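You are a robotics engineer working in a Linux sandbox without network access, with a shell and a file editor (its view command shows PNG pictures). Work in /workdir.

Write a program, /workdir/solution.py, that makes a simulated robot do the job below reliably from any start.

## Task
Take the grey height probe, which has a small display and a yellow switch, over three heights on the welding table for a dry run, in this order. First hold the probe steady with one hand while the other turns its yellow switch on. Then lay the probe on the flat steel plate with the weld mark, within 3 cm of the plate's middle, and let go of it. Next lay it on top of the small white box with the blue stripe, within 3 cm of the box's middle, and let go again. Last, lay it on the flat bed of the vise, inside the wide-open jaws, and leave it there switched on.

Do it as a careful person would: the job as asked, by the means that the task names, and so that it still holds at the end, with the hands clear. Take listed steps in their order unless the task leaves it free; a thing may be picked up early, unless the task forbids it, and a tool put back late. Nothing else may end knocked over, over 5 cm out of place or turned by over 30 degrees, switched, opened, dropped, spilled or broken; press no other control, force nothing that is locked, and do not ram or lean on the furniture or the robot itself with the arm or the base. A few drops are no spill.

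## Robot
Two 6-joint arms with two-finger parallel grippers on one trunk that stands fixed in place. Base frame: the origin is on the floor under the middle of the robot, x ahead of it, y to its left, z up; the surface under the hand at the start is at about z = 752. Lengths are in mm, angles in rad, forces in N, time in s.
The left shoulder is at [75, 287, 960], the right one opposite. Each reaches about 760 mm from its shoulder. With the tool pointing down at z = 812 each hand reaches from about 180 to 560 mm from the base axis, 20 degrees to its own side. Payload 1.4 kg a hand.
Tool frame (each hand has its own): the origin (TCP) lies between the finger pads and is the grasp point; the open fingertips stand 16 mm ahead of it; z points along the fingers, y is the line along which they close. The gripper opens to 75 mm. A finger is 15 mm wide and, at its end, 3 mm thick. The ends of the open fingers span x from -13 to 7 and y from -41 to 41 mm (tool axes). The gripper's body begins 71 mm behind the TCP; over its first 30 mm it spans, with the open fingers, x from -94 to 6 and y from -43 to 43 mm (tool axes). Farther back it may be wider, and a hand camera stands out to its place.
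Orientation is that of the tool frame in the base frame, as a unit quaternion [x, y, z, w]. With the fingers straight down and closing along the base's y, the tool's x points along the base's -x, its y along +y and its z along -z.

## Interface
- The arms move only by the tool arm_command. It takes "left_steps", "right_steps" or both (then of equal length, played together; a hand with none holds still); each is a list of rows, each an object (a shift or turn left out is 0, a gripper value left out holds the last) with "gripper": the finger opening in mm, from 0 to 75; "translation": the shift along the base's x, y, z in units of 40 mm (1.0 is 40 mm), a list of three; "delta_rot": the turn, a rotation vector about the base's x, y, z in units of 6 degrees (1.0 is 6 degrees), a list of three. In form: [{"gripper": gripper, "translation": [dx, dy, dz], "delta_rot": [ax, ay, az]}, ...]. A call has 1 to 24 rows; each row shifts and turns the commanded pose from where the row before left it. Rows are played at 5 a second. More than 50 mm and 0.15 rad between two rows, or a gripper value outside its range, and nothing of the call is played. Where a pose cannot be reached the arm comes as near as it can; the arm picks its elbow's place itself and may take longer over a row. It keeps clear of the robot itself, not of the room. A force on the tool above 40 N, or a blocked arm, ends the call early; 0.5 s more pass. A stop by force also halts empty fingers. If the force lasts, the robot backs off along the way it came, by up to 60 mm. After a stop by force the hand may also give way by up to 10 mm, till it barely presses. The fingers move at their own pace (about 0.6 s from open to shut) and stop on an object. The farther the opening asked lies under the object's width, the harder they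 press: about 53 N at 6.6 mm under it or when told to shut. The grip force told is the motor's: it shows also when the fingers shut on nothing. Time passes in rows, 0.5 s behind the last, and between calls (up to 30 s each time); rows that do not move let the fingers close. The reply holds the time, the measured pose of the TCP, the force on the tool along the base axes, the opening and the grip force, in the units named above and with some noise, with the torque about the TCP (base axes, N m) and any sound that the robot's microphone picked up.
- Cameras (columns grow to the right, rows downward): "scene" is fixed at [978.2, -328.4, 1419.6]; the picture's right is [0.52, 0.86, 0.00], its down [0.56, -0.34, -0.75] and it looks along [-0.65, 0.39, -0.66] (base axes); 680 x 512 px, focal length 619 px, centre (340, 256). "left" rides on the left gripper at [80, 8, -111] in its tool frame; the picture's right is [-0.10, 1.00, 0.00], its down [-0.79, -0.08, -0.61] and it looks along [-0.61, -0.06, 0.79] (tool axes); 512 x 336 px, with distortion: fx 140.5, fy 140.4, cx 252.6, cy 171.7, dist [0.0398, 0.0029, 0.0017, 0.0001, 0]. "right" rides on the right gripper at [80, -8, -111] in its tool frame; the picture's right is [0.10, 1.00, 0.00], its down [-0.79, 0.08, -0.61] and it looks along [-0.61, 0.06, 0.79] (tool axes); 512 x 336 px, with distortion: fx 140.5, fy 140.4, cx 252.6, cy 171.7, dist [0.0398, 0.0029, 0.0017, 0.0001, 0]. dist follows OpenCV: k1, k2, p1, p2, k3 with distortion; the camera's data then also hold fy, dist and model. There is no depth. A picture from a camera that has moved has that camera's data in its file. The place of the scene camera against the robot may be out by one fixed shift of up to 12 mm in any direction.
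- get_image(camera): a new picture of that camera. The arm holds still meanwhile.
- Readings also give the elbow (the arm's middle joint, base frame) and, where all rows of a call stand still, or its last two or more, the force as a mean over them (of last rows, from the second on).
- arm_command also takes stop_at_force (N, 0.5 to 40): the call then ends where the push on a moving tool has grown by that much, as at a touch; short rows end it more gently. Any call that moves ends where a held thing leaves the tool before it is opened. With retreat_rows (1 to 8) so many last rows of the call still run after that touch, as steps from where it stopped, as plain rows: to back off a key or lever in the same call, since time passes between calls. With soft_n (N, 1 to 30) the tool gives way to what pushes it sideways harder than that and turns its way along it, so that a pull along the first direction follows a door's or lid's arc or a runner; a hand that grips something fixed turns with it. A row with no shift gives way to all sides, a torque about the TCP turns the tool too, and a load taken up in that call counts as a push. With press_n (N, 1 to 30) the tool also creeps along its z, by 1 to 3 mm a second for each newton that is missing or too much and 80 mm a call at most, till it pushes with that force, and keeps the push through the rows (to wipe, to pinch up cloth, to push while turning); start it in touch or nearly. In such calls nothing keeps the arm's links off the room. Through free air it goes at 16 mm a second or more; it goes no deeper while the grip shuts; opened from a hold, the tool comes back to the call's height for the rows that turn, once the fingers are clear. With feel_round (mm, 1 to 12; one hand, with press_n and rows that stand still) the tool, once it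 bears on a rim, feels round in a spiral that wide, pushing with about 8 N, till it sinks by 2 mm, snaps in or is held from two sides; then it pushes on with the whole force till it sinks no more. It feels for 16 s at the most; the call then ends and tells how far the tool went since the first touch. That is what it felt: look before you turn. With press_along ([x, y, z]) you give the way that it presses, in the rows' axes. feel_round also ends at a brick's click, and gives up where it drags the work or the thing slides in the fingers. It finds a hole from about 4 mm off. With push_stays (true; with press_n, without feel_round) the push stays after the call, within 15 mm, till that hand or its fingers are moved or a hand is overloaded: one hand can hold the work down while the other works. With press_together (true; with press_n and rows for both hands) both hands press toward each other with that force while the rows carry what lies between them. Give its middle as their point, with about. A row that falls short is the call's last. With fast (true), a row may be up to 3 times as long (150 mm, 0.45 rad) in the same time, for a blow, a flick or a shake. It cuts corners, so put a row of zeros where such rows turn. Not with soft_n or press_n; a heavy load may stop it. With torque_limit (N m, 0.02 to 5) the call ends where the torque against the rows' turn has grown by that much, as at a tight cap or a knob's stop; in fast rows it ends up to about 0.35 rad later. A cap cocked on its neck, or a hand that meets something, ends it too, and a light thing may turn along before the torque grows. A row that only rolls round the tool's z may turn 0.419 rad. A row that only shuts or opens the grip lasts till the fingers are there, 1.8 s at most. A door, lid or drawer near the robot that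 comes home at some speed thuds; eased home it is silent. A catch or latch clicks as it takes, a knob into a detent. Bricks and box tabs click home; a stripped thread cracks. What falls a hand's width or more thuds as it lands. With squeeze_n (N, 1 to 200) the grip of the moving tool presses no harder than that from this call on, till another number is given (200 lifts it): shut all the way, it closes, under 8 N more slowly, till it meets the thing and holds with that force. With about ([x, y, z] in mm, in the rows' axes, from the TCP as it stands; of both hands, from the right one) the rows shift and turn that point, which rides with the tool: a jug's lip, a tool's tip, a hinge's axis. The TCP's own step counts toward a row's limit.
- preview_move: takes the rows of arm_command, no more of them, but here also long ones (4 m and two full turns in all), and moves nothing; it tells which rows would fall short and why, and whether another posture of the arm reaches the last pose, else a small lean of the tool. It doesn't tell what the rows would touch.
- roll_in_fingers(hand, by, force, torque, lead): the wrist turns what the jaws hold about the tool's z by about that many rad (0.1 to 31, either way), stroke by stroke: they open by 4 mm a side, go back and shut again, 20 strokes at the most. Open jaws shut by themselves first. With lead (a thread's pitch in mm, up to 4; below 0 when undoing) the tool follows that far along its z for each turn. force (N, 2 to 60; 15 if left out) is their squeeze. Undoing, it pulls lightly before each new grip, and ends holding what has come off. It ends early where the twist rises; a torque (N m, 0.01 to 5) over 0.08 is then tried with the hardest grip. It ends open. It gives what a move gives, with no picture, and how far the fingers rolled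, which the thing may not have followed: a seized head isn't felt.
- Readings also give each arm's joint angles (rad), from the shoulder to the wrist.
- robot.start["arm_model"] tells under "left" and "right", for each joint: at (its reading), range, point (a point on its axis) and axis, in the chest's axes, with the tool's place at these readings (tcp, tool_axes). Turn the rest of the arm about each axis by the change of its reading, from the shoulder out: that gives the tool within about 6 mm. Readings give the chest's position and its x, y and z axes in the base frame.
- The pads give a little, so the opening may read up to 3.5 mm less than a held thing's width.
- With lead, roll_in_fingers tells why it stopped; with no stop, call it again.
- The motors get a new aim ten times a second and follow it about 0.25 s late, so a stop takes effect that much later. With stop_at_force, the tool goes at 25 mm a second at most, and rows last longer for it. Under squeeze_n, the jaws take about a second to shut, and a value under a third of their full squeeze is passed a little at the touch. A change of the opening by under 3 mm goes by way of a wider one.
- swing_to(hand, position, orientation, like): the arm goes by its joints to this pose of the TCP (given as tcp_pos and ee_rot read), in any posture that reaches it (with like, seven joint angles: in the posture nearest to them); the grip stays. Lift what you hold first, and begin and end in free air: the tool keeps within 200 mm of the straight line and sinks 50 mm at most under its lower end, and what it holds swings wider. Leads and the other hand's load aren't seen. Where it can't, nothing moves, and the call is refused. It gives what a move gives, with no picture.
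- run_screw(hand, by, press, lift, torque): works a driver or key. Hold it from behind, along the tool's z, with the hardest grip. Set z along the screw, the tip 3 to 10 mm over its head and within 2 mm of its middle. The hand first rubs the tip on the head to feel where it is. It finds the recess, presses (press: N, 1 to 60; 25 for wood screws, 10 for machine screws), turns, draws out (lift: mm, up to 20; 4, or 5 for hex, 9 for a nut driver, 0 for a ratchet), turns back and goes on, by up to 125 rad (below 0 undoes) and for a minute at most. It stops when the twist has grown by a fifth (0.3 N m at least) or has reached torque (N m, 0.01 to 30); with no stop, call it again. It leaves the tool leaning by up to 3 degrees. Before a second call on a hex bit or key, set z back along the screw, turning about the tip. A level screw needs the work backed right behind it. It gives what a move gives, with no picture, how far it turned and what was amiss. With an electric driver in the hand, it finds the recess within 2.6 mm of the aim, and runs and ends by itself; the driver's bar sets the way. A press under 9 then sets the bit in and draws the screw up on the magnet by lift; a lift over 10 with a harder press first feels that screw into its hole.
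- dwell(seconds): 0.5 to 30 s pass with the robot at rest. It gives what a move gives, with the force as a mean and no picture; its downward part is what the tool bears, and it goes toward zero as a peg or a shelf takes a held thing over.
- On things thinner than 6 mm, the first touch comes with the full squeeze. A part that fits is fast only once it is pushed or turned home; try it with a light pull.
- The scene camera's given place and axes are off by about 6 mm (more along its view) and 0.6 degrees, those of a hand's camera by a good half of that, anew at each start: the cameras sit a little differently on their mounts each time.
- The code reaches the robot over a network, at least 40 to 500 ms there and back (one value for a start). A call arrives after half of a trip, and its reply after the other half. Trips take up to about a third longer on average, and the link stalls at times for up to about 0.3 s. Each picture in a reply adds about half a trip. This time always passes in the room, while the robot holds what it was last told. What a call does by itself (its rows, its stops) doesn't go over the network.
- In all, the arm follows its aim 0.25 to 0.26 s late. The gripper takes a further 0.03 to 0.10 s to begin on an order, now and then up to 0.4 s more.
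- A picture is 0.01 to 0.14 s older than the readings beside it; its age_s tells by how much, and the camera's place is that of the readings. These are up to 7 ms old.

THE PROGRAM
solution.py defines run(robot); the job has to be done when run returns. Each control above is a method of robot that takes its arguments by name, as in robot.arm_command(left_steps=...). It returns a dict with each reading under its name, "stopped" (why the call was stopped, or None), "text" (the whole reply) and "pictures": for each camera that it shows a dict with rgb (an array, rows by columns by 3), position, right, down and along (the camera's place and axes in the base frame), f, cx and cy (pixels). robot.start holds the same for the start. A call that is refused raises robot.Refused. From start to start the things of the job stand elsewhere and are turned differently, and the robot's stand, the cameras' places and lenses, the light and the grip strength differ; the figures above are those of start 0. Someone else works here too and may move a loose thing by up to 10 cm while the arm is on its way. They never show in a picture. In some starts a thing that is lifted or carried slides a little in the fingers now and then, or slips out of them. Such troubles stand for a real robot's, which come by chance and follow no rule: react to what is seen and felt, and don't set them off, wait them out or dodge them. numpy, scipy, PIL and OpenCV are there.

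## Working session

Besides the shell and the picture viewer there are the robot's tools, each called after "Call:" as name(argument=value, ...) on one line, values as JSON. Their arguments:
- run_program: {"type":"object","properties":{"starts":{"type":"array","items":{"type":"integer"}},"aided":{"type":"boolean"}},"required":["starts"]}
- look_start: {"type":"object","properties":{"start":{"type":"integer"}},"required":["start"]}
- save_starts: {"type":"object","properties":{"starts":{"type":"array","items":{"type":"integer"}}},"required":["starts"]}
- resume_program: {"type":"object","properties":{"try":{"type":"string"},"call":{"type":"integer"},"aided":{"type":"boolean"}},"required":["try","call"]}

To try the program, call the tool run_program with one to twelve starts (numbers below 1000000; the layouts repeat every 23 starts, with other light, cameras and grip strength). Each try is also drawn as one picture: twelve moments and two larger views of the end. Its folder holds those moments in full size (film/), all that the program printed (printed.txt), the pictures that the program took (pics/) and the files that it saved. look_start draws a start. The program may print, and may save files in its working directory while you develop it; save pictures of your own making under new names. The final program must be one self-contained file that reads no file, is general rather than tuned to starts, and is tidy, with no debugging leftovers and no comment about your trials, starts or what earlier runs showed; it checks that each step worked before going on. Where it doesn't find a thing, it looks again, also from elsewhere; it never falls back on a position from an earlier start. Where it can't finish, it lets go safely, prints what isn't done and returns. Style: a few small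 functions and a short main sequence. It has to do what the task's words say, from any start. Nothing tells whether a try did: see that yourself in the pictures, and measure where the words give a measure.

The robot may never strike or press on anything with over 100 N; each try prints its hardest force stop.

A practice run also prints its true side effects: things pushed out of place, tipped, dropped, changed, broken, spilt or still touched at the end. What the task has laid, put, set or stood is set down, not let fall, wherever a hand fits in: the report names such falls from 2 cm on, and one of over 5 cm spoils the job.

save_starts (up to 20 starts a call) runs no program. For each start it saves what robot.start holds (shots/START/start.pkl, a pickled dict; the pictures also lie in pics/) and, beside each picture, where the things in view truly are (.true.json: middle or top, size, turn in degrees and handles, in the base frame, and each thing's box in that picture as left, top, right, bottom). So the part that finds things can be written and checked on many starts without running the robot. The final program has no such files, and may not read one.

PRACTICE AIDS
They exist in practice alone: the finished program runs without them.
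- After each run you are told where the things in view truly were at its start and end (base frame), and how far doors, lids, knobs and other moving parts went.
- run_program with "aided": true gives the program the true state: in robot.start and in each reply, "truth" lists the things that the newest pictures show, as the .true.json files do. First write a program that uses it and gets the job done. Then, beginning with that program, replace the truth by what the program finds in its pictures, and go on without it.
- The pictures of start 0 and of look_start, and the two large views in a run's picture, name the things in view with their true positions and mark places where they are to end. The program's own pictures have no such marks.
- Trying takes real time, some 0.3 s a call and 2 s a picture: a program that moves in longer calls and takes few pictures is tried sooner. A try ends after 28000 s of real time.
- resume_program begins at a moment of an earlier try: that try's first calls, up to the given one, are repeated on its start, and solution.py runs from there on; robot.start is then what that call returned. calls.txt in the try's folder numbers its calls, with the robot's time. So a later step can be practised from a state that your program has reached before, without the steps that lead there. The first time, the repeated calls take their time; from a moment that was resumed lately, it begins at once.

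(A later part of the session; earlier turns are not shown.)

```bash
cd /workdir && cat src/50_cell.py src/60_plan.py
```

```text
# ---------------------------------------------------------------- the table and what is on it

# Upright blocks in a thing's own axes: from u, to u, half width, top (above the thing's place).
BLOCKS = {"probe": [(-76, 76, 20, 0), (KNOB_AT - 12, KNOB_AT + 12, 12, BLADE_HEIGHT)],
          "plate": [(-70, 70, 50, 0)], "box": [(-45, 45, 30, 0)], "guard": [(-75, 75, 8, 0)],
          "vise": [(-162, 76, 45, 0), (49, 76, 45, 40), (-162, -50, 45, 40), (-320, -162, 17, 38)]}


def blocks_of(things):
    return [(thing.pos + (u0 + u1) / 2 * heading(thing.yaw) + top * UP, thing.yaw, (u1 - u0) / 2, half)
            for kind, thing in things.items() for u0, u1, half, top in BLOCKS[kind]]


def corners_of(block):
    centre, yaw, length, width = block
    return carried(pose(centre, turn(yaw * UP)), lattice((-length, length), (-width, width), (TABLE - centre[2], 0)))


def distance_to(block, points):
    centre, yaw, length, width = block
    u, v, z = np.moveaxis((points - centre) @ turn(yaw * UP), -1, 0)
    return np.maximum(np.maximum(np.abs(u) - length, np.abs(v) - width), z)


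def lattice(*spans, step=np.inf):
    lines = [np.unique(np.linspace(low, high, int((high - low) / step) + 2)) for low, high in spans]
    return np.array(list(itertools.product(*lines)))


def finger_points(opening):
    """The outer face of the finger on the tool's +y side."""
    return np.vstack([lattice((-13 + 1.2 * (z - 16), 7), (opening / 2 + 3 + 0.3 * (16 - z),) * 2, (z, z), step=25)
                      for z in (16, 0, -17, -34, -52)])


def hand_points(opening):
    """The fingers, the palm, the camera with its bracket and the wrist, in the tool's frame."""
    finger = finger_points(opening)
    return np.vstack([finger, finger * [1, -1, 1], lattice((-94, 6), (-43, 43), (-62, -62), step=30),
                      lattice((74, 98), (-20, 20), (-129, -105), step=25), lattice((6, 74), (-8, 8), (-106, -106), step=25),
                      lattice((-76, -12), (-32, 32), (-200, -130))])


class Cell:
    """The two arms, the cameras' latest pictures and what they have shown."""

    def __init__(self, robot):
        self.robot, self.things = robot, {}
        self.arms = self.left, self.right = Arm(robot, "left"), Arm(robot, "right")
        self.holes = np.zeros((41, 41), bool)  # the grid's holes seen so far, with the robot in the middle
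        self.corner, self.scene_error = np.zeros(2), None

    def cells(self, points):
        index = np.clip(np.round((points[..., :2] - self.corner) / PITCH), -20, 20).astype(int) + 20
        return index[..., 0], index[..., 1]

    def picture(self, name):
        return Camera(self.robot.get_image(camera=name)["pictures"][name])

    def note_holes(self, camera, spots):
        """Remember the spots that lie on the grid, and mark them in their picture."""
        holes = spots[np.hypot(*wrap(spots[:, :2] - self.corner, PITCH).T) < 3.5]
        self.holes[self.cells(holes)] = True
        for hole in holes:
            camera.mark(hole + lattice((-4, 4), (-4, 4), (0, 0)), HOLE)

    def overview(self):
        """A picture of the fixed camera. Its first one lays down where the hole grid is."""
        camera = self.picture("scene")
        if self.scene_error is None:
            fit = fit_grid(camera, spot_holes(camera, WORK_AREA, 600), camera.pos, 0, 2 * DEG, 24)
            if fit is None:
                raise Trouble("the table's holes are not to be seen")
            self.corner, self.scene_error = -fit[0][:2], fit[0] * [0, 0, 1, 1, 1, 1]
        camera.move(self.scene_error, camera.pos)
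        self.note_holes(camera, spot_holes(camera, WORK_AREA, 600))
        return camera

    def look(self, arm):
        """A picture of a hand's camera, which also corrects that arm's errors where it shows enough holes."""
        for _ in range(2):
            camera, tip = self.picture(arm.side), arm.true_pose()
            arm.place_camera(camera)
            for side in (1, -1):
                finger = np.vstack([finger_points(arm.opening), finger_points(arm.opening - 12)]) * [1, side, 1]
                camera.mark(carried(tip, finger), HIDDEN)
            angle, height = (2.5 * DEG, 9) if arm.error.any() else (9 * DEG, 15)
            fit = fit_grid(camera, spot_holes(camera, tip[:3, 3], 350), tip[:3, 3], self.corner, angle, height)
            if fit and arm.learn(*fit):
                camera.move(fit[0], tip[:3, 3])
                self.note_holes(camera, spot_holes(camera, tip[:3, 3], 350))
                break
            arm.read(self.robot.dwell(seconds=2))
        return camera

    def probe(self):
        return np.r_[self.things["probe"].pos, self.things["probe"].yaw, 0]

    def support(self, place):
        """The height of what a thing at this place would lie on."""
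        blocks = blocks_of({kind: self.things[kind] for kind in ("plate", "box", "vise") if kind in self.things})
        return max([TABLE] + [block[0][2] for block in blocks if distance_to(block, np.r_[place[:2], 0]) < 0])

    def crowding(self, points, margin, without=()):
        """A cost for sets of points (..., n, 3) that come within margin of things, or low over table not seen to be bare."""
        blocks = blocks_of({kind: thing for kind, thing in self.things.items() if kind not in without})
        room = np.array([distance_to(block, points).min(-1) for block in blocks + ROBOT_BODY] + [points[..., 2].min(-1) - TABLE])
        cost = (np.maximum(1 - room / margin, 0) ** 2 * 10 + 100 * (room < 0)).sum(0)
        return cost + 0.2 * (self.doubtful()[self.cells(points)] & (points[..., 2] < JAW_TOP + 10)).sum(-1)

    def doubtful(self):
        """Grid cells behind the table's front row that show no hole and belong to no known thing."""
        nodes = np.dstack([(np.dstack(np.indices(self.holes.shape)) - 20) * PITCH + self.corner, 0 * self.holes])
        known = np.any([distance_to(block, nodes) < 40 for block in blocks_of(self.things)], 0)
        return ~self.holes & ~known & (np.cumsum(self.holes.sum(1) > 3) > 0)[:, None]

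    def locate(self, kind, cameras, reach=None):
        """Find a thing in these pictures, within reach of where it was or anywhere; False if it is not seen."""
        centre, heights = self.things[kind].pos if reach else WORK_AREA, [KINDS[kind].top]
        if kind == "probe":
            heights = [centre[2]] if reach else PROBE_HEIGHT + np.array([TABLE, PLATE_TOP, BOX_TOP])
        best = max((match(cameras, kind, np.r_[centre[:2], height], reach or 380) for height in heights), key=lambda thing: thing.score)
        if kind == "probe":
            best = self.settle(cameras, best)
        if best.score >= KINDS[kind].least:
            self.things[kind] = best
        return best.score >= KINDS[kind].least

    def settle(self, cameras, probe):
        """The probe on what lies under it, unless the cameras clearly agree on another height, as when it leans."""
        resting, yaws = self.support(probe.pos) + PROBE_HEIGHT, probe.yaw + np.array([-5, 0, 5]) * DEG
        heights = [resting, *np.arange(TABLE, JAW_TOP + 1, 6) + PROBE_HEIGHT]
        tries = [best_match(cameras, "probe", np.r_[probe.pos[:2], height], 45, yaws, 1.5) for height in heights]
        best = max(tries, key=lambda thing: thing.score * (1.15 if thing is tries[0] else 1))
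        return best_match(cameras, "probe", best.pos, 4, best.yaw + np.arange(-4, 4.1, 0.5) * DEG, 0.5)

    def find_all(self, cameras):
        """Find the probe and whatever else is not yet known; gives the first thing that is missing."""
        for kind in ("vise", "plate", "box", "probe"):
            if (kind == "probe" or kind not in self.things) and not self.locate(kind, cameras):
                return kind
        for block, camera in itertools.product(blocks_of({"vise": self.things["vise"]}), cameras):
            camera.mark(corners_of(block), HIDDEN)
        self.locate("guard", cameras)
        return None

    def keep_track(self, cameras):
        """Follow the plate and the box in case someone has moved them; gives those that were seen."""
        return [kind for kind in ("plate", "box") if kind in self.things and self.locate(kind, cameras, 130)]


# ---------------------------------------------------------------- planning
# A spot is a pose of the probe with a cost: x, y, z of its top, yaw, cost.
# A grip is the hand's yaw against the probe's, its tilt, and how far short of the probe's middle it stands.

GRIPS = np.array([(side, tilt * DEG, back) for side in (0, np.pi) for tilt, back in
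                  [*itertools.product((-15, 0, 12, 24, 32, 38, 44, 50), (0, 12, 24, 36)), (56, 36), (62, 42), (67, 42)]])
STEADYING_GRIP = np.array([np.pi, 40 * DEG, 46])
GRIP_DEPTH, OPEN, HOPELESS = 8.0, 56.0, 100.0


def grip_stance(spot, grip):
    yaw = spot[..., 3] + grip[..., 0]
    position = spot[..., :3] - grip[..., 2:] * heading(yaw) - GRIP_DEPTH * UP
    return np.concatenate([position, np.stack(np.broadcast_arrays(yaw, grip[..., 1]), -1)], -1)


def knob_stance(spot, angle):
    """The fingertips astride the switch's blade when that is turned by angle."""
    yaw = spot[..., 3] + np.pi / 2 - angle
    position = spot[..., :3] + KNOB_AT * heading(spot[..., 3]) - 6 * heading(yaw) + (BLADE_HEIGHT + 8) * UP
    return np.concatenate([position, np.stack(np.broadcast_arrays(yaw, 42 * DEG), -1)], -1)


def probe_points(spot):
    return carried(pose(spot[..., :3], turn(spot[..., 3:4] * UP)), lattice((-76, 76), (-20, 20), (-PROBE_HEIGHT,) * 2, step=22))


def strain(arm, stances, least=0.12):
    """A cost for stances near the joints' limits."""
    room = arm.solve(stances)[1]
    return np.where(room < least, 10 * HOPELESS, 100 * np.maximum(0.4 - room, 0) ** 2)


def stance_cost(cell, arm, stances, opening=OPEN):
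    points = carried(tool_pose(stances), hand_points(opening))
    apart = (arm.unwound(stances)[..., None, :] - arm.mishaps) / [40, 40, 150, 0.3, 0.2]
    shunned = 6 * np.exp(-np.sum(apart ** 2, -1)).sum(-1)
    return np.maximum(strain(arm, stances), strain(arm, raised(stances, 50))) + cell.crowding(points, 15, ["probe"]) + shunned


def grip_costs(cell, spots):
    """By arm, spot and grip."""
    stances = grip_stance(spots[:, None], GRIPS)
    return np.array([stance_cost(cell, arm, stances) for arm in cell.arms]) + (GRIPS[:, 1] / 0.6) ** 2 + (GRIPS[:, 2] / 20) ** 2


def switching_cost(cell, spots):
    turning = [stance_cost(cell, cell.left, knob_stance(spots, angle), 25) for angle in np.linspace(0, KNOB_TRAVEL, 3)]
    crossed = HOPELESS * (np.abs(wrap(spots[..., 3] + 97 * DEG)) > 45 * DEG)
    return stance_cost(cell, cell.right, grip_stance(spots, STEADYING_GRIP)) + np.max(turning, 0) + crossed


def spots_on(cell, place):
    """The spots that will do on a thing, on the bare table, or on the table where both hands can work the switch."""
    if place in ("table", "switch"):
        spots = np.array([(x, y, TABLE + PROBE_HEIGHT, yaw * DEG, 0) for x in range(260, 561, 20) for y in range(-160, 321, 20)
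                          for yaw in (range(-135, -59, 15) if place == "switch" else range(0, 360, 45))])
        spots = spots[cell.holes[cell.cells(probe_points(spots))].all(-1)]
        spots[:, 4] = cell.crowding(probe_points(spots) + 2 * UP, 35, ["probe"])
        spots[:, 4] += switching_cost(cell, spots) if place == "switch" else np.hypot(spots[:, 0] - 400, spots[:, 1]) / 100
        return spots[np.argsort(spots[:, 4])[:60]]
    thing = cell.things[place]
    if place == "vise":
        inward = heading(thing.yaw + np.pi / 2) * -np.sign(heading(thing.yaw + np.pi / 2)[0])
        choices = [(shift * inward, yaw, (shift / 8) ** 2) for shift in (0, 8, 16, 22) for yaw in (-np.pi / 2, np.pi / 2)]
    else:
        choices = [(0, yaw, 2 * np.sin(yaw) ** 2) for yaw in np.arange(0, 360, 15) * DEG]
    spots = np.array([(*thing.pos + shift + PROBE_HEIGHT * UP, thing.yaw + yaw, cost) for shift, yaw, cost in choices])
    spots[:, 4] += cell.crowding(probe_points(spots) + 2 * UP, 25, ["probe", place])
    return spots


def putting_costs(cell, places):
    """The spots of the first place and, by arm, spot and grip, what it costs to put the probe there and go on."""
    spots = spots_on(cell, places[0])
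    here = grip_costs(cell, spots)
    total = here + spots[:, 4:]
    if places[1:]:
        onward = (here + putting_costs(cell, places[1:])[1].min(1, initial=np.inf)[:, None]).min((0, 2))
        total += np.minimum(onward - onward.min(initial=np.inf), HOPELESS / 2)[:, None]
    return spots, total


def plan_move(cell, places):
    """The arm, grip and spot for taking the probe to the first place that best suit the places after it; or None."""
    spots, costs = putting_costs(cell, places)
    total = grip_costs(cell, cell.probe()[None])[:, 0] + costs.min(1, initial=np.inf)
    hand, choice = np.unravel_index(total.argmin(), total.shape)
    if total.min() < 2 * HOPELESS:
        return cell.arms[hand], GRIPS[choice], spots[costs[hand, :, choice].argmin()]
    return None


def ways(start, end):
    """Ways from one stance to another: up, by a corner that may be drawn back, and over."""
    choices = itertools.product(range(0, 190, 15), ((0.5, 0), *itertools.product((0, 0.5, 1), (70, 140))), (True, False))
    for rise, (share, back), steep in choices:
        corners = np.array([start, start + share * (end - start), end])
        corners[1, :3] -= back * heading(corners[1, 3])
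        corners[1, 2] = min(start[2], end[2]) + rise
        corners[:, 2] = np.maximum(corners[:, 2], corners[1, 2] * steep)
        yield rise / 2, corners


def route(cell, arm, goal, height):
    """The corners of the clearest low way to a goal that comes down to it from at least this height."""
    start, end = arm.unwound(np.array([arm.stance, goal]))
    load = np.zeros((0, 3))
    if arm.holds():
        load = carried(np.linalg.inv(tool_pose(grip_stance(np.zeros(5), arm.hold))), probe_points(np.zeros(5)))
    rated = []
    for cost, corners in ways(start, raised(end, height)):
        path = np.vstack([start, *(between(a, b, 12) for a, b in itertools.pairwise([start, *corners, raised(end, 10)]))])
        points = carried(tool_pose(path), np.vstack([load, hand_points(arm.opening)]))
        crowding = cell.crowding(points, 25, ["probe"] * arm.holds())
        if arm.holds():  # a probe that slips should not fall onto anything tall
            cost += 3 * np.sum(cell.crowding(points[:, :len(load)] * [1, 1, 0] + (BED_TOP + 11) * UP, 10, ["probe"]) > 5)
        if crowding.max() < HOPELESS + crowding[[0, -1]].max():
            rated.append((cost + crowding.sum() + 0.3 * len(path), path[1:], corners))
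    best = (np.inf, None)
    for cost, path, corners in sorted(rated, key=lambda way: way[0]):
        if cost < best[0]:
            strains = strain(arm, path, 0.02) / 10
            if strains.max() < HOPELESS and cost + strains.sum() < best[0]:
                best = cost + strains.sum(), corners
    if best[1] is None:
        raise Trouble("no clear way was found")
    return best[1]
```

```bash
cd /workdir && cat src/70_steps.py; cat dev.py build.py ed.py sim.sh
```

```text
# ---------------------------------------------------------------- steps

# Stances of the left hand, mirrored for the right: out of the way, and looking the table over.
PARKED = (290, 380, 950, 0.3, 0.2)
VIEWS = ((410, 160, 945, -0.2, 0.4), (540, 140, 945, -0.3, 0.55), (330, 260, 945, -0.7, 0.25))


def travel(cell, arm, goal, height=0.0):
    """Go to a stance at least this high above a goal."""
    corners = route(cell, arm, goal, height)
    arm.lag = np.zeros(6)
    if not arm.follow(np.vstack([between(a, b) for a, b in itertools.pairwise([arm.stance, *corners])])):
        raise Trouble("the hand was stopped on its way or lost its load")


def go_to(cell, arm, left_stance):
    side = np.sign(arm.base[1])
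    stance = np.array(left_stance) * [1, side, 1, side, 1]
    if arm.stance[2] < JAW_TOP + 80:
        travel(cell, arm, stance)
    elif not np.allclose(arm.stance, stance, atol=20) and not arm.follow(between(arm.stance, stance)):
        raise Trouble("the hand was stopped on its way")


def survey(cell):
    """Look the table over with all three cameras, from further views as long as something is missing."""
    cell.overview()
    views = []
    for view in VIEWS:
        for arm in cell.arms:
            go_to(cell, arm, view)
            views.append(cell.look(arm))
            go_to(cell, arm, PARKED)
        cameras = [cell.overview(), *views]
        cell.keep_track(cameras)
        missing = cell.find_all(cameras)
        if not missing:
            return
    raise Trouble(f"the {missing} was not found")


def check_probe(cell, arm):
    """Look at the probe again, with the fixed camera and this arm's, and insist that it is where it was."""
    before = cell.things["probe"]
    if not cell.locate("probe", [cell.overview(), cell.look(arm)], 35):
        raise Trouble("the probe is not where it was expected")
    after = cell.things["probe"]
    if np.linalg.norm(after.pos - before.pos) > 15 or abs(wrap(after.yaw - before.yaw)) > 11 * DEG:
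        raise Trouble("the probe has shifted")


def take_hold(cell, arm, grip):
    """Come down over the probe and shut the fingers on it."""
    arm.grip(OPEN)
    travel(cell, arm, grip_stance(cell.probe(), grip), 60)
    check_probe(cell, arm)
    if not arm.glide(grip_stance(cell.probe(), grip)):
        raise Trouble("the fingers did not get round the probe")
    arm.grip(0)
    if abs(arm.opening - PROBE_WIDTH + 1) > 4:
        raise Trouble("the grip missed the probe")
    arm.hold = grip


def let_go(arm, opening=OPEN):
    """Open the fingers and raise them, as far as the arm reaches."""
    arm.grip(opening)
    arm.hold = None
    above = raised(arm.stance, [50, 35, 20, 0])
    arm.glide(above[np.argmax(strain(arm, above, 0.02) < HOPELESS)], within=5)


def set_down(cell, arm, spot, lowest=-9):
    """Sink in short steps till something bears the probe, stop pressing and let go."""
    stance = grip_stance(spot, arm.hold)
    arm.glide(raised(stance, 28), within=3)
    heights = [arm.true_pose()[2, 3] - stance[2]] * 4
    for height in range(24, lowest - 20, -4):
        if heights[-1] < lowest or not (arm.holds() and arm.follow(raised(stance, height)[None])):
            break
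        heights.append(arm.true_pose()[2, 3] - stance[2])
        steps = 2 if heights[-1] < 6 else 4  # friction also holds the hand up, so an early stop has to last longer
        if heights[-1 - steps] - heights[-1] < 2.5 and (height < 0 or heights[0] - heights[-1] > 4):
            arm.follow(raised(stance, heights[-1] - 2)[None])
            cell.things["probe"] = Thing(spot[:3], spot[3], 0)
            return let_go(arm)
    raise Trouble("the probe could not be set down")


def look_ahead(cell, arm, place, spot):
    """Stop beside a loose place, where the load does not hide it, and give the spot as it now lies."""
    stance, before = grip_stance(spot, arm.hold), cell.things[place].pos
    aside = np.r_[85 * heading(stance[3] + np.pi / 2), 0, 0]
    stops = np.array([raised(stance + side * aside, height) for side in (1, -1) for height in (25, 60, 95)])
    costs = stance_cost(cell, arm, stops) + stops[:, 2] / 5 + np.hypot(*(stops - arm.stance)[:, :2].T) / 20
    for stop in stops[np.argsort(costs)[:3]]:
        travel(cell, arm, stop, 10)
        if place in cell.keep_track([cell.overview(), cell.look(arm)]):
            return spot + np.r_[cell.things[place].pos - before, 0, 0]
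    raise Trouble(f"the {place} is out of sight")


def carry(cell, place, arm, grip, spot):
    """Pick the probe up, lay it on a spot and see that it lies there."""
    go_to(cell, cell.right if arm is cell.left else cell.left, PARKED)
    take_hold(cell, arm, grip)
    if not arm.glide(raised(arm.stance, 35), step=20, within=6):
        raise Trouble("the probe could not be lifted or slipped out")
    if place in ("plate", "box"):
        spot = look_ahead(cell, arm, place, spot)
    travel(cell, arm, grip_stance(spot, grip), 35)
    if place not in ("plate", "box"):
        cell.look(arm)
    set_down(cell, arm, spot)
    if not cell.locate("probe", [cell.overview(), cell.look(arm)], 35):
        clear_hands(cell)
        survey(cell)


def move_probe(cell, places):
    """Take the probe to the first place, by way of the bare table if no grip suits both ends."""
    for stops in (places, ["table", *places], places):
        plan = plan_move(cell, stops)
        if plan:
            carry(cell, stops[0], *plan)
            if stops is places:
                return
    raise Trouble(f"no hand can take the probe to the {places[0]}")


def pinch_switch(cell, arm):
    """Shut the fingertips on the switch's blade; gives the probe's spot, at the height that the hand found to fit."""
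    arm.grip(25)
    travel(cell, arm, knob_stance(cell.probe(), 0), 35)
    check_probe(cell, arm)
    spot = cell.probe()
    arm.glide(knob_stance(spot, 0), step=8)
    cell.look(arm)
    for _ in range(3):
        if not arm.glide(knob_stance(spot, 0), within=1.5):
            break
        arm.grip(0)
        if 2 < arm.opening < 10:
            return spot
        spot[2] += 4 if arm.opening > 2 else -4  # caught on the round foot, or shut above the blade
        arm.grip(25)
    raise Trouble("the fingers did not get hold of the switch")


def switch_on(cell):
    """Lay the probe where both hands reach it; the right one holds it while the left turns the switch."""
    if cell.support(cell.probe()) > TABLE or switching_cost(cell, cell.probe()) > 4:
        move_probe(cell, ["switch", *PLACES])
    go_to(cell, cell.left, PARKED)
    take_hold(cell, cell.right, STEADYING_GRIP)
    spot = pinch_switch(cell, cell.left)
    cell.left.sounds.clear()
    cell.left.follow(knob_stance(spot, np.linspace(0, KNOB_TRAVEL + 4 * DEG, 13)[1:]))
    clear_hands(cell)
    camera = cell.overview()
    lit = cell.locate("probe", [camera], 35) and shows_reading(camera, cell.things["probe"])
    if not lit and not any("click" in sound for sound in cell.left.sounds):
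        raise Trouble("the switch did not take")


def lay_on(cell, place):
    move_probe(cell, PLACES[PLACES.index(place):])
    off = cell.things["probe"].pos - cell.things[place].pos
    if np.hypot(*off[:2]) > (34 if place == "vise" else 23) or abs(off[2] - PROBE_HEIGHT) > 7:
        raise Trouble(f"the probe does not lie in the middle of the {place}")


def clear_hands(cell):
    """Put the probe back if a hand has it, and take both hands out of the way."""
    for arm in cell.arms:
        if arm.holds() and np.linalg.norm((arm.stance - grip_stance(cell.probe(), arm.hold))[:3] / [25, 25, 8]) > 1:
            travel(cell, arm, grip_stance(cell.probe(), arm.hold), 35)
            set_down(cell, arm, cell.probe(), lowest=-60)
        elif arm.stance[2] < JAW_TOP or arm.holds():
            let_go(arm, OPEN if arm.opening > 30 else 25)
        arm.hold = None
        go_to(cell, arm, PARKED)


def persist(cell, step, *arguments):
    """Do a step; after a mishap clear the hands, look again and start it anew. False if it cannot be done."""
    for attempt in range(6):
        try:
            if attempt:
                clear_hands(cell)
                survey(cell)
            step(cell, *arguments)
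            return True
        except (Trouble, cell.robot.Refused) as trouble:
            reason = trouble
            for arm in cell.arms:
                arm.mishaps = np.vstack([arm.mishaps, arm.stance])
    print(f"Gave up: {reason}.")
    return False


def run(robot):
    cell = Cell(robot)
    steps = [("find the things", survey), ("switch the probe on", switch_on)]
    steps += [(f"lay the probe on the {place}", lay_on, place) for place in PLACES]
    while steps and persist(cell, *steps[0][1:]):
        steps.pop(0)
    persist(cell, clear_hands)
    if steps:
        print("Not done: " + ", ".join(step[0] for step in steps) + ".")


# ================================================================ development trace
import pickle, time, traceback, functools
np.set_printoptions(precision=1, suppress=True, linewidth=220)
_LOG, _CALLS, _DEPTH, _CAMS = [], [], [0], []
def _say(*a): _LOG.append('  ' * _DEPTH[0] + ' '.join(str(x) for x in a))
def _fmt(x):
    if isinstance(x, Arm): return x.side
    if isinstance(x, Thing): return f'{x.pos} {x.yaw/DEG:.0f}d s={x.score:.2f}'
    if isinstance(x, np.ndarray):
        if x.shape == (5,): return str(x / [1, 1, 1, DEG, DEG])
        if x.shape == (3,): return str(x / [DEG, DEG, 1])
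        return '' if x.size != 15 else ''.join(str(r / [1, 1, 1, DEG, DEG]) for r in x)
    if isinstance(x, (Cell, Camera)) or isinstance(x, list) and x and isinstance(x[0], Camera): return ''
    return str(x)
def _trace(f, after=None):
    @functools.wraps(f)
    def g(*a, **k):
        if after is None: _say(f'#{len(_CALLS)}', f.__name__, *[_fmt(x) for x in a])
        _DEPTH[0] += 1
        try: r = f(*a, **k)
        except Trouble as t: _say('TROUBLE', t); raise
        finally: _DEPTH[0] -= 1
        if after: _say(f'#{len(_CALLS)}', f.__name__, after(r, *a))
        return r
    return g
for _n in ('survey', 'travel', 'take_hold', 'set_down', 'move_probe', 'switch_on', 'carry', 'pinch_switch', 'lay_on', 'clear_hands', 'let_go'):
    if _n in globals(): globals()[_n] = _trace(globals()[_n])
route = _trace(route, lambda r, *a: _fmt(r))
shows_reading = _trace(shows_reading, lambda r, *a: r)
Arm.glide = _trace(Arm.glide, lambda r, s, *a: f'{s.side} {_fmt(s.stance)} {r} miss {s.miss()[:3]} {s.miss()[3:]/DEG}')
Arm.grip = _trace(Arm.grip, lambda r, s, *a: f'{s.side} {a} -> {s.opening}')
Arm.learn = _trace(Arm.learn, lambda r, s, m, n: f'{s.side} {r} {m[:3]} {m[3:]/DEG} mount {s.error[9:12]}')
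def _located(r, s, k, cams, *a):
    _CAMS.append((len(_CALLS), k, {a: tuple(b) for a, b in s.things.items()}, [dict(c.__dict__, rgb=c.number, marks=cv2.imencode('.png', c.marks)[1]) for c in cams]))
    return f'{k} {a} {r} ' + (_fmt(s.things[k]) if r else '') + _truth(k, s)
Cell.locate = _trace(Cell.locate, _located)
_picture = Cell.picture
def _numbered(s, name):
    c = _picture(s, name); c.number = (len(_CALLS), name); return c
Cell.picture = _numbered
_TRUE = {}
def _truth(k, s):
    t = _TRUE.get({'probe': 'laser height probe', 'plate': 'weld test plate', 'box': 'nozzle box', 'vise': 'vise bed', 'guard': 'clear spatter guard'}[k])
    if not t: return ''
    return f" TRUE {np.array(t.get('centre', t.get('top'))) + np.r_[wrap(s.corner - [23, 20], 50), 0]} {t['yaw']} tilt {t.get('tilt')} sw {_TRUE.get('probe switch', {}).get('now')}"
class _Robot:
    def __init__(s, r): s.r, s.start, s.Refused = r, r.start, r.Refused
    def __getattr__(s, n):
        def call(**k):
            r = getattr(s.r, n)(**k)
            _CALLS.append((n, k, {a: b for a, b in r.items() if a != 'pictures'}))
            for t in r.get('truth') or []: _TRUE[t['name']] = t
            extra = [l for l in r['text'].split('\n') if l and (l.split(':')[0] not in r or l.split(':')[0] in ('stopped', 'sound')) and 'joints allow' not in l and l != 'taken']
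            extra += [f'{a}: {r[a]}' for a in ('stopped', 'heard') if r.get(a)]
            if extra: _say(f'#{len(_CALLS)} t={r.get("time")} !!', extra)
            return r
        return call
_run = run
def run(robot):
    t = time.process_time()
    try: _run(_Robot(robot))
    except Exception: _say(traceback.format_exc()); print('EXC', traceback.format_exc().splitlines()[-1])
    _say('cpu', time.process_time() - t)
    open('trace.txt', 'w').write('\n'.join(_LOG) + '\n'); pickle.dump((_CALLS, _CAMS), open('calls.pkl', 'wb'))
import sys,glob
s=''.join(open(f).read() for f in sorted(glob.glob('/workdir/src/[0-9]*.py')))
if 'final' not in sys.argv: s+=open('/workdir/dev.py').read()
open('/workdir/solution.py','w').write(s); print(len(s.splitlines()),'lines')
def sub(f,a,b):
    f='/workdir/'+f; s=open(f).read(); assert a in s,(f,a); open(f,'w').write(s.replace(a,b))
def cut(f,a,b,new):
    f='/workdir/'+f; s=open(f).read(); i=s.index(a); j=s.index(b,i) if b else len(s); open(f,'w').write(s[:i]+new+s[j:])
export OMP_NUM_THREADS=1; (python3 t_sim.py "$1[0::2]" $2 > tmp/a.txt 2>&1 &  python3 t_sim.py "$1[1::2]" $2 > tmp/b.txt 2>&1; wait); cat tmp/a.txt tmp/b.txt | sed 's/\([0-9]\)\. */\1 /g; s/\[ */[/g; s/ \]/]/g; s/ | R40\/46 KNOB z0>[^|]*|/ K/' | cut -c1-${3:-330}
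```

```bash
cd /workdir && cat t_sim.py; cat tr.py rel.py pv.py; ls runs | tail -30; ls runs/015_start33
```

```text
"""Offline stand-in: ideal arms, true perception. usage: t_sim.py a b [v] [seed]"""
import sys,time,glob,copy
import lib
exec(open('/workdir/t_plan.py').read().split("if __name__")[0])
class Fake:
    class Refused(Exception): pass
    def __init__(s,n,seed):
        s.cell,s.front=world(n); s.start=load(n); s.T=dict(s.cell.things); s.rng=np.random.default_rng(seed*100+n); s.seed=seed
        s.A={h:lib.Arm(s.start,h) for h in('left','right')}; s.q={h:np.array(s.start[h+'_joint angles'])[[0,1,3,4,5,6]] for h in s.A}
        s.aim={h:s.A[h].fk(s.q[h])[:2] for h in s.A}; s.op={h:75. for h in s.A}; s.held=None; s.calls=0; s.rows=0; s.log=[]; s.top=0; s.room=99; s.slips=2 if seed else 0
    def reply(s,stopped=None,text=''):
        s.calls+=1; r=dict(stopped=stopped,text=text,heard='click')
        for h in s.A: r[h+'_joint angles']=np.insert(s.q[h],2,0); r[h+'_opening']=s.op[h]
        return r
    def dwell(s,seconds): return s.reply()
    def arm_command(s,**k):
        h='left' if 'left_steps' in k else 'right'
        for row in k[h+'_steps']:
            s.rows+=1; p,R=s.aim[h]; p=p+40*np.array(row.get('translation',[0,0,0])); R=lib.rv(6*DEG*np.array(row.get('delta_rot',[0,0,0])))@R; s.aim[h]=p,R
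            if s.held and s.held[0]==h:
                F=pose(p,R)@s.held[1]; s.cell.things=s.T; low=s.cell.support(F[:3,3])+30-F[2,3]
                if 0<low<30: p=p+low*UP; F[2,3]+=low
                s.T['probe']=Thing(F[:3,3],np.arctan2(F[1,0],F[0,0]),1); s.top=max(s.top,F[2,3]-782)
                if s.slips and low<-20 and s.rng.random()<0.02:
                    s.slips-=1; s.held=None; s.op[h]=0; t=s.T['probe']; q=t.pos+np.r_[s.rng.normal(0,10,2),0]; q[2]=s.cell.support(q)+30; y=t.yaw+s.rng.normal(0,.2)
                    for k in range(400):
                        if min(distance_to(b,probe_points(np.r_[q,y,0])+UP).min() for a,o in s.T.items() if a not in('probe','plate') for b in blocks_of({a:o}))>0: break
                        q=t.pos+np.r_[s.rng.normal(0,10+k/4,2),0]; q[2]=s.cell.support(q)+30
                    s.T['probe']=Thing(q,y,1); s.log.append(f'SLIP{q}'); s.aim[h]=s.A[h].fk(s.q[h])[:2]; return s.reply('slip')
            s.q[h],e=s.A[h].ik(p,R,s.q[h])
            if e>3: s.log.append(f'REACH{e:.0f}'); s.aim[h]=s.A[h].fk(s.q[h])[:2]; return s.reply(text='out of reach')
            pts=carried(pose(p,R),hand_points(s.op[h]))
            rm,what,pi=min((distance_to(b,pts).min(),a,distance_to(b,pts).argmin()) for a,o in s.T.items() if a!='probe' for b in blocks_of({a:o}))
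            if rm<min(0,s.room-1):
                import traceback; s.log.append(f"<{what}{rm:.0f} pt{hand_points(s.op[h])[pi]} {'/'.join(f.name for f in traceback.extract_stack()[-6:-3])}>")
            s.room=min(s.room,rm)
            if 'gripper' in row:
                g=row['gripper']; t=s.T['probe']; loc=(p-t.pos)@turn(t.yaw*UP)
                if g==0 and s.op[h]>41 and abs(loc[1])<8 and -15<loc[2]<0:
                    s.held=h,np.linalg.inv(pose(p,R))@pose(t.pos,turn(t.yaw*UP)); s.op[h]=39.7; s.top=0; s.log.append(f'{h[0].upper()}{np.arccos(min(1,-R[2,2]))/DEG:.0f}/{abs(loc[0]):.0f}')
                elif g==0 and 10<s.op[h]<30 and abs(loc[0]-KNOB_AT)<9: s.op[h]=5.5; s.log.append('KNOB')
                elif g>0:
                    if s.held and s.held[0]==h: s.held=None; s.log.append(f'z{s.top:.0f}>{t.pos[:2]}{t.yaw/DEG:.0f} |')
                    s.op[h]=g
                elif s.op[h] not in(39.7,5.5): s.op[h]=0
        return s.reply()
def _ov(s):
    f=s.robot; s.corner=f.cell.corner; s.holes|=f.cell.holes
    nodes=np.dstack([(np.dstack(np.indices(s.holes.shape))-20)*PITCH+s.corner,0*s.holes])
    s.holes|=np.any([distance_to(b,nodes)<10 for b in blocks_of({'probe':f.p0})],0)&~np.any([distance_to(b,nodes)<8 for b in blocks_of(f.T)],0)
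def _loc(s,kind,cameras,reach=None):
    t=s.robot.T[kind]
    if reach and np.hypot(*(t.pos-s.things[kind].pos)[:2])>reach: return False
    s.things[kind]=t; return True
class _Cam:
    def mark(s,c,l): pass
Cell.overview=lambda s:(_ov(s),_Cam())[1]; Cell.look=lambda s,a:_Cam(); Cell.locate=_loc
shows_reading=lambda *a: 'KNOB' in F.log
_init=Trouble.__init__
def _t(s,m): F.log.append('!'+('slip' if F.log and F.log[-1][:4]=='SLIP' else m)); _init(s,m)
Trouble.__init__=_t
for n in (eval(sys.argv[1])):
    F=Fake(n,int(sys.argv[2]) if sys.argv[2:] else 0); F.p0=F.T['probe']; t=time.time(); run(F)
    print(n,' '.join(F.log),f'room{F.room:.0f} {F.calls}c {F.rows/5:.0f}s cpu{time.time()-t:.0f}',flush=True)
"""compact trace: tr.py run starts... [-v]"""
import sys,re,glob
import numpy as np
r=sys.argv[1]
for d in sorted(glob.glob(f'/workdir/runs/{r}_start*')):
    if sys.argv[2:] and d.split('start')[1] not in sys.argv[2:]: continue
    out=[]
    for l in open(d+'/trace.txt'):
        s=l.strip(); n=s.split()[0] if s else ''
        if ' locate ' in s:
            m=re.search(r'locate (\w+) \((.*?),?\) (\w+) (?:\[(.*?)\] (-?\d+)d s=([\d.]+))?(?: TRUE \[(.*?)\] ([-\d.]+) tilt (\S+) sw (\S+))?',s)
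            k,reach,ok,p,y,sc,tp,ty,tilt,sw=m.groups()
            if ok!='True': out.append(f'{n} NOT {k}({reach})'); continue
            if not tp: continue
            e=np.array(p.split(),float)-np.array(tp.split(),float); dy=(float(y)-float(ty)+90)%180-90
            if k=='vise': e[1]+=13.5
            lim=22 if k=='guard' else 5 if k=='probe' else 8
            if np.hypot(*e[:2])>lim or abs(dy)>6 or float(sc)<0.65 and k!='guard' or k=='probe' and (abs(e[2]-15)>3 or tilt not in('0',)): out.append(f'{n} {k}({reach}) err{e.round(0)} {dy:.0f}d s{sc} tilt{tilt}')
        elif 'TROUBLE' in s:
            if not out or out[-1]!=s.replace('TROUBLE the ','!'): out.append(s.replace('TROUBLE the ','!'))
        elif 'left the tool' in s: out.append(n+' SLIP')
        elif 'heard: click' in s: out.append('click')
        elif '!!' in s or 'learn' in s and 'False' in s or 'glide' in s and 'False' in s or 'Error' in s or 'shows_reading False' in s: out.append(s[:110])
        elif 'take_hold' in s: out.append(n+re.sub(r'\s+',' ',s.split('take_hold')[1]).replace('.','').replace(' left [','L').replace(' right [','R').replace(']',''))
        elif 'lay_on' in s or 'switch_on' in s: out.append(s.split()[-1].upper())
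    print(d.split('/')[-1],'; '.join(out))
"""rel.py run: where the probe truly lay after each release"""
import pickle,numpy as np,sys,glob
for d in sorted(glob.glob(f'runs/{sys.argv[1]}_start*')):
    C,_=pickle.load(open(d+'/calls.pkl','rb')); T={}; out=[]; op={'left':75,'right':75}; fmax=0
    for i,(n,k,r) in enumerate(C):
        before=T.get('laser height probe')
        for t in r.get('truth') or []: T[t['name']]=t
        for h in op if 'left_opening' in r else ():
            fmax=max(fmax,np.linalg.norm(r.get(h+'_force',0)))
            if 36<op[h]<43 and r[h+'_opening']>50 and T:
                p=T['laser height probe']; c=np.array(p['centre']); o='table'
                for nm,z in(('weld test plate',779),('nozzle box',817),('vise bed',817)):
                    if nm in T:
                        e=c-np.array(T[nm].get('centre',T[nm].get('top')))
                        if np.hypot(*e[:2])<70: o=f'{nm.split()[-1]} {np.hypot(*e[:2]):.0f}' if nm!='vise bed' else f'vise {e[0]:.0f},{e[1]:.0f}'
                out.append(f"{o} fall{before['centre'][2]-c[2]:.0f}"+(f" tilt{before['tilt']}>{p['tilt']}" if p['tilt'] or before['tilt']>2 else ''))
            op[h]=r[h+'_opening']
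    print(d[5:],'; '.join(out),f'Fmax {fmax:.0f}')
"""pv.py run_start call... : montage of the pictures taken at those calls"""
import sys,glob,pickle,cv2,numpy as np
from mont import mont
def pics(d):
    C,L=pickle.load(open(f'/workdir/runs/{d}/calls.pkl','rb'))
    fs=sorted(f for f in glob.glob(f'/workdir/runs/{d}/pics/*.png') if not f.split('/')[-1].startswith('000_'))
    fs.sort(key=lambda f:int(f.split('/')[-1].split('_')[0]))
    idx=[i+1 for i,c in enumerate(C) if c[0]=='get_image']
    assert len(idx)==len(fs),(len(idx),len(fs))
    return dict(zip(idx,fs)),C,L
if __name__=='__main__':
    ims=[]
    for a in sys.argv[1:]:
        if 'start' in a: P=pics(a)[0]
        else:
            im=cv2.imread(P[int(a)]); ims.append(im if im.shape[1]<600 else cv2.resize(im,(512,386),interpolation=cv2.INTER_AREA))
    cv2.imwrite('/workdir/tmp/m.png',mont(ims,3 if len(ims)!=4 else 2))
009_start4
010_start14
010_start7
011_start0
011_start1
011_start14
011_start2
012_start0
012_start1
012_start14
012_start2
013_start0
013_start1
013_start15
013_start2
013_start7
013_start8
014_start8
015_start26
015_start27
015_start28
015_start29
015_start31
015_start32
015_start33
015_start34
015_start35
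015_start36
015_start39
015_start40
calls.pkl
calls.txt
film
film.png
pics
printed.txt
solution.py
trace.txt
```

```bash
cd /workdir && python3 rel.py 015; cat runs/015_start33/trace.txt | cut -c1-220 | head -150
```

```text
015_start26 table fall0; table fall1; table fall0; plate 0 fall1; box 3 fall0; vise 2,-9 fall0 Fmax 15
015_start27 table fall0; table fall0; table fall0; plate 1 fall1; box 5 fall1; vise 2,-12 fall0 Fmax 13
015_start28 table fall0; table fall0; plate 4 fall0; box 2 fall0; vise 4,-14 fall0 Fmax 14
015_start29 table fall0; table fall0; plate 2 fall2; box 6 fall0; vise 2,-11 fall3 Fmax 13
015_start31 table fall1; table fall1; table fall0; table fall1; table fall0; table fall0 Fmax 15
015_start32 table fall0; table fall0; plate 4 fall0; box 2 fall0; vise 8,-16 fall2 Fmax 12
015_start33 table fall0; table fall0; plate 1 fall0; box 3 fall0; vise -1,-13 fall16; vise 1,-10 fall0; vise -5,-17 fall1 Fmax 18
015_start34 table fall0; table fall0; plate 4 fall5 tilt4>0; box 4 fall0; vise 5,-16 fall6 Fmax 13
015_start35 table fall3; table fall0; plate 2 fall0; box 6 fall1; vise 2,-13 fall1 Fmax 17
015_start36 table fall2; table fall0; plate 5 fall1; box 3 fall1; vise -2,-15 fall0 Fmax 13
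015_start39 table fall1; table fall1; plate 4 fall0; box 2 fall0; vise 3,-13 fall9 Fmax 15
015_start40 table fall1; table fall0; plate 3 fall1; box 2 fall2; vise 8,-15 fall1 Fmax 12
#0 survey 
  #3 learn left True [ 1.8 -0.4 -6.3] [0.7 3.5 1.8] mount [-1.2 -0.2 -0.1]
  #6 learn right True [ 2.1 -7.3 -3.6] [ 1.1  0.1 -0.6] mount [ 0.2 -0.7  0.3]
  #8 locate vise () True [658.   -8.5 802. ] 89d s=0.84 TRUE [659.1   3.2 802. ] -90.0 tilt None sw -0.0
  #8 locate plate () True [449.2 -48.8 764. ] -166d s=1.44 TRUE [450.1 -48.8 758. ] 13.0 tilt 0 sw -0.0
  #8 locate box () True [ 459.  -253.9  802. ] -3d s=1.38 TRUE [ 459.1 -253.8  777. ] -3.0 tilt 0 sw -0.0
  #8 locate probe () True [691. 124. 782.] 0d s=0.65 TRUE [692.1 123.2 767. ] 0.0 tilt 0 sw -0.0
  #8 locate guard () True [ 568.6 -220.3  822. ] 84d s=1.03 TRUE [ 586.1 -224.8  787. ] -96.0 tilt 0 sw -0.0
#8 switch_on 
  #8 move_probe  ['switch', 'plate', 'box', 'vise']
    #8 carry  switch left [ 0. 50.  0.] [ 320.    40.   782.  -120.   751.7]
      #8 take_hold  left [ 0. 50.  0.]
        #9 grip left (56.0,) -> 55.8
        #9 travel  left [691. 124. 774.   0.  50.] 60
          #9 route [290.  380.  950.   17.2  11.5][490.5 252.  849.    8.6  30.7][691. 124. 849.   0.  50.]
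        #13 learn left True [4.7 0.5 3.3] [0.4 0.5 0.1] mount [-1.7 -0.8  1.4]
        #13 locate probe (35,) True [690.5 124.  782. ] 0d s=0.81 TRUE [692.1 123.2 767. ] 0.0 tilt 0 sw -0.0
        #21 glide left [690.5 124.  774.    0.5  50. ] True miss [-1.3 -0.5 -0.9] [ 0.2  0.  -0. ]
        #22 grip left (0,) -> 39.7
      #26 glide left [690.5 124.  809.    0.5  50. ] True miss [-0.4 -1.2 -2.6] [ 0.1  0.1 -0.1]
      #26 travel  left [ 320.   40.  774. -120.   50.] 35
        #26 route [690.5 124.  809.    0.5  50. ][434.7 202.9 809.  -59.8  50. ][ 320.   40.  809. -120.   50.]
      #33 set_down  left [ 320.    40.   782.  -120.   751.7]
        #34 glide left [ 320.   40.  802. -120.   50.] True miss [ 1.4 -1.5  1.3] [-0.4 -0.1  0.3]
        #43 let_go left
          #44 grip left (56.0,) -> 55.6
          #48 glide left [ 320.    40.   823.2 -120.    50. ] True miss [-0.6 -0.1 -0.8] [0.1 0.2 0. ]
      #53 locate probe (35,) False  TRUE [328.1  40.2 767. ] -121.0 tilt 0 sw 0.0
      #53 clear_hands 
        #53 let_go left 56.0
          #54 grip left (56.0,) -> 55.6
          #58 glide left [ 320.    40.   873.2 -120.    50. ] True miss [ 0.3 -0.2 -0.1] [-0.   0.1 -0. ]
        #58 travel  left [290.  380.  950.   17.2  11.5]
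          #58 route [ 320.    40.   873.2 -120.    50. ][305.  210.  873.2 -51.4  30.7][290.  380.  950.   17.2  11.5]
      #60 survey 
        #63 learn left True [-0.7 -0.  -0.7] [-0.1 -0.1  0.1] mount [-1.7 -0.9  1.5]
        #66 learn right True [ 0.4 -1.8 -0.4] [ 0.2 -0.  -0.2] mount [ 0.2 -0.8  0.3]
        #68 locate plate (130,) True [449.2 -48.8 764. ] 14d s=1.43 TRUE [450.1 -48.8 758. ] 13.0 tilt 0 sw 0.0
        #68 locate box (130,) True [ 458.5 -254.4  802. ] -3d s=1.37 TRUE [ 459.1 -253.8  777. ] -3.0 tilt 0 sw 0.0
        #68 locate probe () True [327.3  41.4 782. ] -121d s=1.31 TRUE [328.1  40.2 767. ] -121.0 tilt 0 sw 0.0
        #68 locate guard () True [ 568.5 -221.3  822. ] -95d s=1.01 TRUE [ 586.1 -224.8  787. ] -96.0 tilt 0 sw 0.0
  #68 take_hold  right [180.  40.  46.]
    #69 grip right (56.0,) -> 56.1
    #69 travel  right [303.9   1.8 774.   59.5  40. ] 60
      #69 route [ 290.  -380.   950.   -17.2   11.5][ 297.  -189.1  864.    21.2   25.7][303.9   1.8 864.   59.5  40. ]
    #73 learn right True [ 2.5  0.7 -1.6] [-0.2  0.1  0.3] mount [ 1.2 -1.5  0.8]
    #73 locate probe (35,) True [328.7  40.  782. ] -122d s=0.83 TRUE [328.1  40.2 767. ] -121.0 tilt 0 sw 0.0
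    #80 glide right [304.7   0.8 774.   58.5  40. ] True miss [ 1.3  0.4 -1.1] [ 0.4 -0.4 -0. ]
    #81 grip right (0,) -> 39.5
  #81 pinch_switch  left
    #82 grip left (25,) -> 24.7
    #82 travel  left [352.6  90.5 808.  -31.5  42. ] 35
      #82 route [290.  380.  950.   17.2  11.5][321.3 235.2 858.   -7.2  26.7][352.6  90.5 858.  -31.5  42. ]
    #85 learn left True [ 0.3  0.9 -0.9] [ 0.5 -0.4  0.1] mount [-1.3 -1.1  1. ]
    #85 locate probe (35,) True [322.6  43.5 782. ] -118d s=0.70 TRUE [326.1  41.2 767. ] -122.0 tilt 0 sw 0.0
    #92 glide left [343.9  95.1 808.  -28.5  42. ] True miss [1.3 0.7 0.2] [0.1 0.1 0.2]
    #93 learn left True [ 1.5 -0.6 -0.2] [ 0.1 -0.2 -0.3] mount [-1.1 -1.1  1.2]
    #94 glide left [343.9  95.1 808.  -28.5  42. ] True miss [ 0.2  0.3 -0. ] [ 0.2  0.1 -0.3]
    #95 grip left (0,) -> 5.2
  #96 t=224.4 !! ['heard: click']
  #96 clear_hands 
    #96 let_go left 25
      #97 grip left (25,) -> 25.0
      #101 glide left [349.4  98.3 858.  -92.5  42. ] True miss [ 0.6 -0.1 -0.3] [ 0.1 -0.2  0.2]
    #101 travel  left [290.  380.  950.   17.2  11.5]
      #101 route [349.4  98.3 858.  -92.5  42. ][352.4 168.2 858.  -92.5  42. ][290.  380.  950.   17.2  11.5]
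    #103 let_go right 56.0
      #104 grip right (56.0,) -> 55.5
      #108 glide right [304.7   0.8 824.   58.5  40. ] True miss [-1.   0.2 -0.2] [ 0.2 -0.1  0.2]
    #108 travel  right [ 290.  -380.   950.   -17.2   11.5]
      #108 route [304.7   0.8 854.   58.5  40. ][ 297.3 -189.6  854.    20.7   25.7][ 290.  -380.   950.   -17.2   11.5]
  #111 locate probe (35,) True [324.9  43.3 782. ] -122d s=0.75 TRUE [326.1  42.2 767. ] -122.0 tilt 0 sw 59.8
  #111 shows_reading True
#111 lay_on  plate
  #111 move_probe  ['plate', 'box', 'vise']
    #111 carry  plate right [180.   0.   0.] [449.2 -48.8 794.  313.5 196.9]
      #111 take_hold  right [180.   0.   0.]
        #112 grip right (56.0,) -> 55.5
        #112 travel  right [324.9  43.3 774.   58.    0. ] 60
          #112 route [ 290.  -380.   950.   -17.2   11.5][287.8 -16.  834.   58.    0. ][324.9  43.3 834.   58.    0. ]
        #116 learn right True [-0.8 -0.3 -4.7] [-0.  -0.5 -0.2] mount [ 1.4 -1.7  0.3]
        #116 locate probe (35,) True [324.6  42.9 782. ] -122d s=0.72 TRUE [326.1  42.2 767. ] -122.0 tilt 0 sw 59.8
        #124 glide right [324.6  42.9 774.   58.    0. ] True miss [-0.2 -0.2  1.9] [ 0. -0. -0.]
        #125 grip right (0,) -> 39.4
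      #127 glide right [324.6  42.9 809.   58.    0. ] True miss [ 0.6 -0.6 -0.7] [ 0.2 -0.2 -0.2]
      #127 travel  right [ 387.6 -107.3  811.   493.5    0. ] 10
        #127 route [324.6  42.9 809.   58.    0. ][356.1 -32.2 809.   95.8   0. ][ 387.6 -107.3  821.   133.5    0. ]
      #131 learn right True [-4.7  5.5 -0.6] [ 0.5 -0.1  0.1] mount [-0.7 -4.1  0.6]
      #131 locate plate (130,) True [449.7 -48.7 764. ] 14d s=0.94 TRUE [450.1 -48.8 758. ] 13.0 tilt 0 sw 59.9
      #131 locate box (130,) True [ 458.5 -254.4  802. ] -3d s=0.91 TRUE [ 459.1 -253.8  777. ] -3.0 tilt 0 sw 59.9
      #131 travel  right [449.7 -48.7 786.  493.5   0. ] 35
        #131 route [ 387.6 -107.3  821.   133.5    0. ][418.7 -78.  821.  133.5   0. ][449.7 -48.7 821.  133.5   0. ]
      #132 set_down  right [449.7 -48.7 794.  313.5 196.9]
        #133 glide right [449.7 -48.7 814.  133.5   0. ] True miss [0.8 0.1 0.5] [ 0.  -0.3 -0.2]
        #144 let_go right
          #145 grip right (56.0,) -> 55.7
          #149 glide right [449.7 -48.7 831.8 133.5   0. ] True miss [-1.8  0.1 -3. ] [-0.4  0.6 -0.1]
      #151 learn right True [-1.5  0.2 -0.5] [ 0.1 -0.1 -0.1] mount [-1.  -4.1  0.7]
      #151 locate probe (35,) True [449.1 -46.5 794. ] -48d s=0.84 TRUE [450.1 -47.8 779. ] -46.0 tilt 0 sw 60.0
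#151 lay_on  box
  #151 move_probe  ['box', 'vise']
    #151 carry  box right [180.   0.   0.] [ 458.5 -254.4  832.   132.    57.3]
      #151 take_hold  right [180.   0.   0.]
        #152 grip right (56.0,) -> 55.7
        #152 travel  right [449.1 -46.5 786.  132.5   0. ] 60
          #152 route [449.7 -48.7 831.8 133.5   0. ][449.4 -47.6 831.8 133.    0. ][449.1 -46.5 846.  132.5   0. ]
        #155 learn right True [-0.6 -0.2  0.1] [ 0.  -0.1 -0. ] mount [-1.1 -4.   0.7]
        #155 locate probe (35,) True [449.1 -46.5 794. ] -47d s=0.83 TRUE [450.1 -47.8 779. ] -46.0 tilt 0 sw 60.0
        #160 glide right [449.1 -46.5 786.  133.5   0. ] True miss [ 1.1  0.1 -0.6] [-0.   0.   0.2]
        #161 grip right (0,) -> 39.3
      #163 glide right [449.1 -46.5 821.  133.5   0. ] True miss [ 1.6 -0.4  4.3] [ 0.1 -0.5 -0.1]
      #163 travel  right [ 395.3 -311.3  849.   312.     0. ] 10
        #163 route [449.1 -46.5 851.  133.5   0. ][ 422.2 -178.9  851.    42.7    0. ][ 395.3 -311.3  859.   -48.     0. ]
      #167 learn right True [3.9 1.2 0.8] [ 0.1 -0.1  0.2] mount [-1.3 -3.3  0.5]
      #167 locate plate (130,) True [449.2 -48.8 764. ] 14d s=0.88 TRUE [450.1 -48.8 758. ] 13.0 tilt 0 sw 60.0
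      #167 locate box (130,) True [ 458.5 -253.9  802. ] -2d s=0.94 TRUE [ 459.1 -253.8  777. ] -3.0 tilt 0 sw 60.0
      #167 travel  right [ 458.5 -253.9  824.   312.     0. ] 35
        #167 route [ 395.3 -311.3  859.   -48.     0. ][ 426.9 -282.6  859.   -48.     0. ][ 458.5 -253.9  859.   -48.     0. ]
      #168 set_down  right [ 458.5 -253.9  832.   132.    57.3]
        #169 glide right [ 458.5 -253.9  852.   -48.     0. ] True miss [ 0.7 -1.9 -1.1] [ 0.4 -0.1 -0. ]
        #180 let_go right
          #181 grip right (56.0,) -> 55.5
          #185 glide right [ 458.5 -253.9  870.4  -48.     0. ] True miss [-0.2  0.9  0.6] [-0.1 -0.2  0.1]
      #187 learn right True [-0.5 -0.1  0.7] [-0.2  0.1 -0. ] mount [-1.2 -3.3  0.6]
      #187 locate probe (35,) True [ 461.  -253.7  832. ] 132d s=0.81 TRUE [ 462.1 -254.8  817. ] 132.0 tilt 0 sw 60.0
#187 lay_on  vise
  #187 move_probe  ['vise']
    #187 carry  vise left [180.  50.  24.] [658.   -8.5 832.  179.    0. ]
      #187 travel  right [ 290.  -380.   950.   -17.2   11.5]
        #187 route [ 458.5 -253.9  870.4  -48.     0. ][ 374.2 -317.   870.4  -32.6    5.7][ 290.  -380.   950.   -17.2   11.5]
      #189 take_hold  left [180.  50.  24.]
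        #190 grip left (56.0,) -> 56.3
        #190 travel  left [ 444.9 -235.9  824.   312.    50. ] 60
          #190 route [290.  380.  950.   17.2  11.5][367.5  72.1 884.  -15.4  30.7][ 444.9 -235.9  884.   -48.    50. ]
        #195 learn left True [ 1.3  1.6 -3.2] [0.6 0.  0.1] mount [-0.8 -1.2  0.9]
        #195 locate probe (35,) True [ 461.3 -254.1  832. ] 132d s=0.97 TRUE [ 462.1 -254.8  817. ] 132.0 tilt 0 sw 60.0
        #200 glide left [ 445.1 -236.4  824.   -47.5   50. ] True miss [ 0.7 -1.2  0.8] [-0.  -0.3 -0.1]
        #201 grip left (0,) -> 39.3
      #204 glide left [ 445.1 -236.4  859.   -47.5   50. ] True miss [-1.4  0.6 -5.1] [0.1 0.3 0.1]
      #204 travel  left [634.   -8.1 824.  359.   50. ] 35
        #204 route [ 445.1 -236.4  874.   -47.5   50. ][494.1  -5.6 874.   -1.   50. ][634.   -8.1 874.   -1.   50. ]
      #210 set_down  left [658.   -8.5 832.  179.    0. ]
        #215 glide left [634.   -8.1 852.   -1.   50. ] True miss [ 0.6 -2.4  2.8] [-0.4 -0.6 -0.1]
        #224 let_go left
          #225 grip left (56.0,) -> 55.6
          #229 glide left [634.   -8.1 888.   -1.   50. ] True miss [1.7 0.8 1.6] [-0.1 -0.1 -0.1]
      #231 learn left True [ 3.1 -0.6 -1.2] [-0.2  0.   0.1] mount [-0.7 -1.7  0.8]
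      #231 locate probe (35,) True [660.3  -6.1 824. ] 179d s=0.79 TRUE [658.1  -9.8 817. ] 179.0 tilt 0 sw 60.0
  TROUBLE the probe does not lie in the middle of the vise
#231 clear_hands 
```

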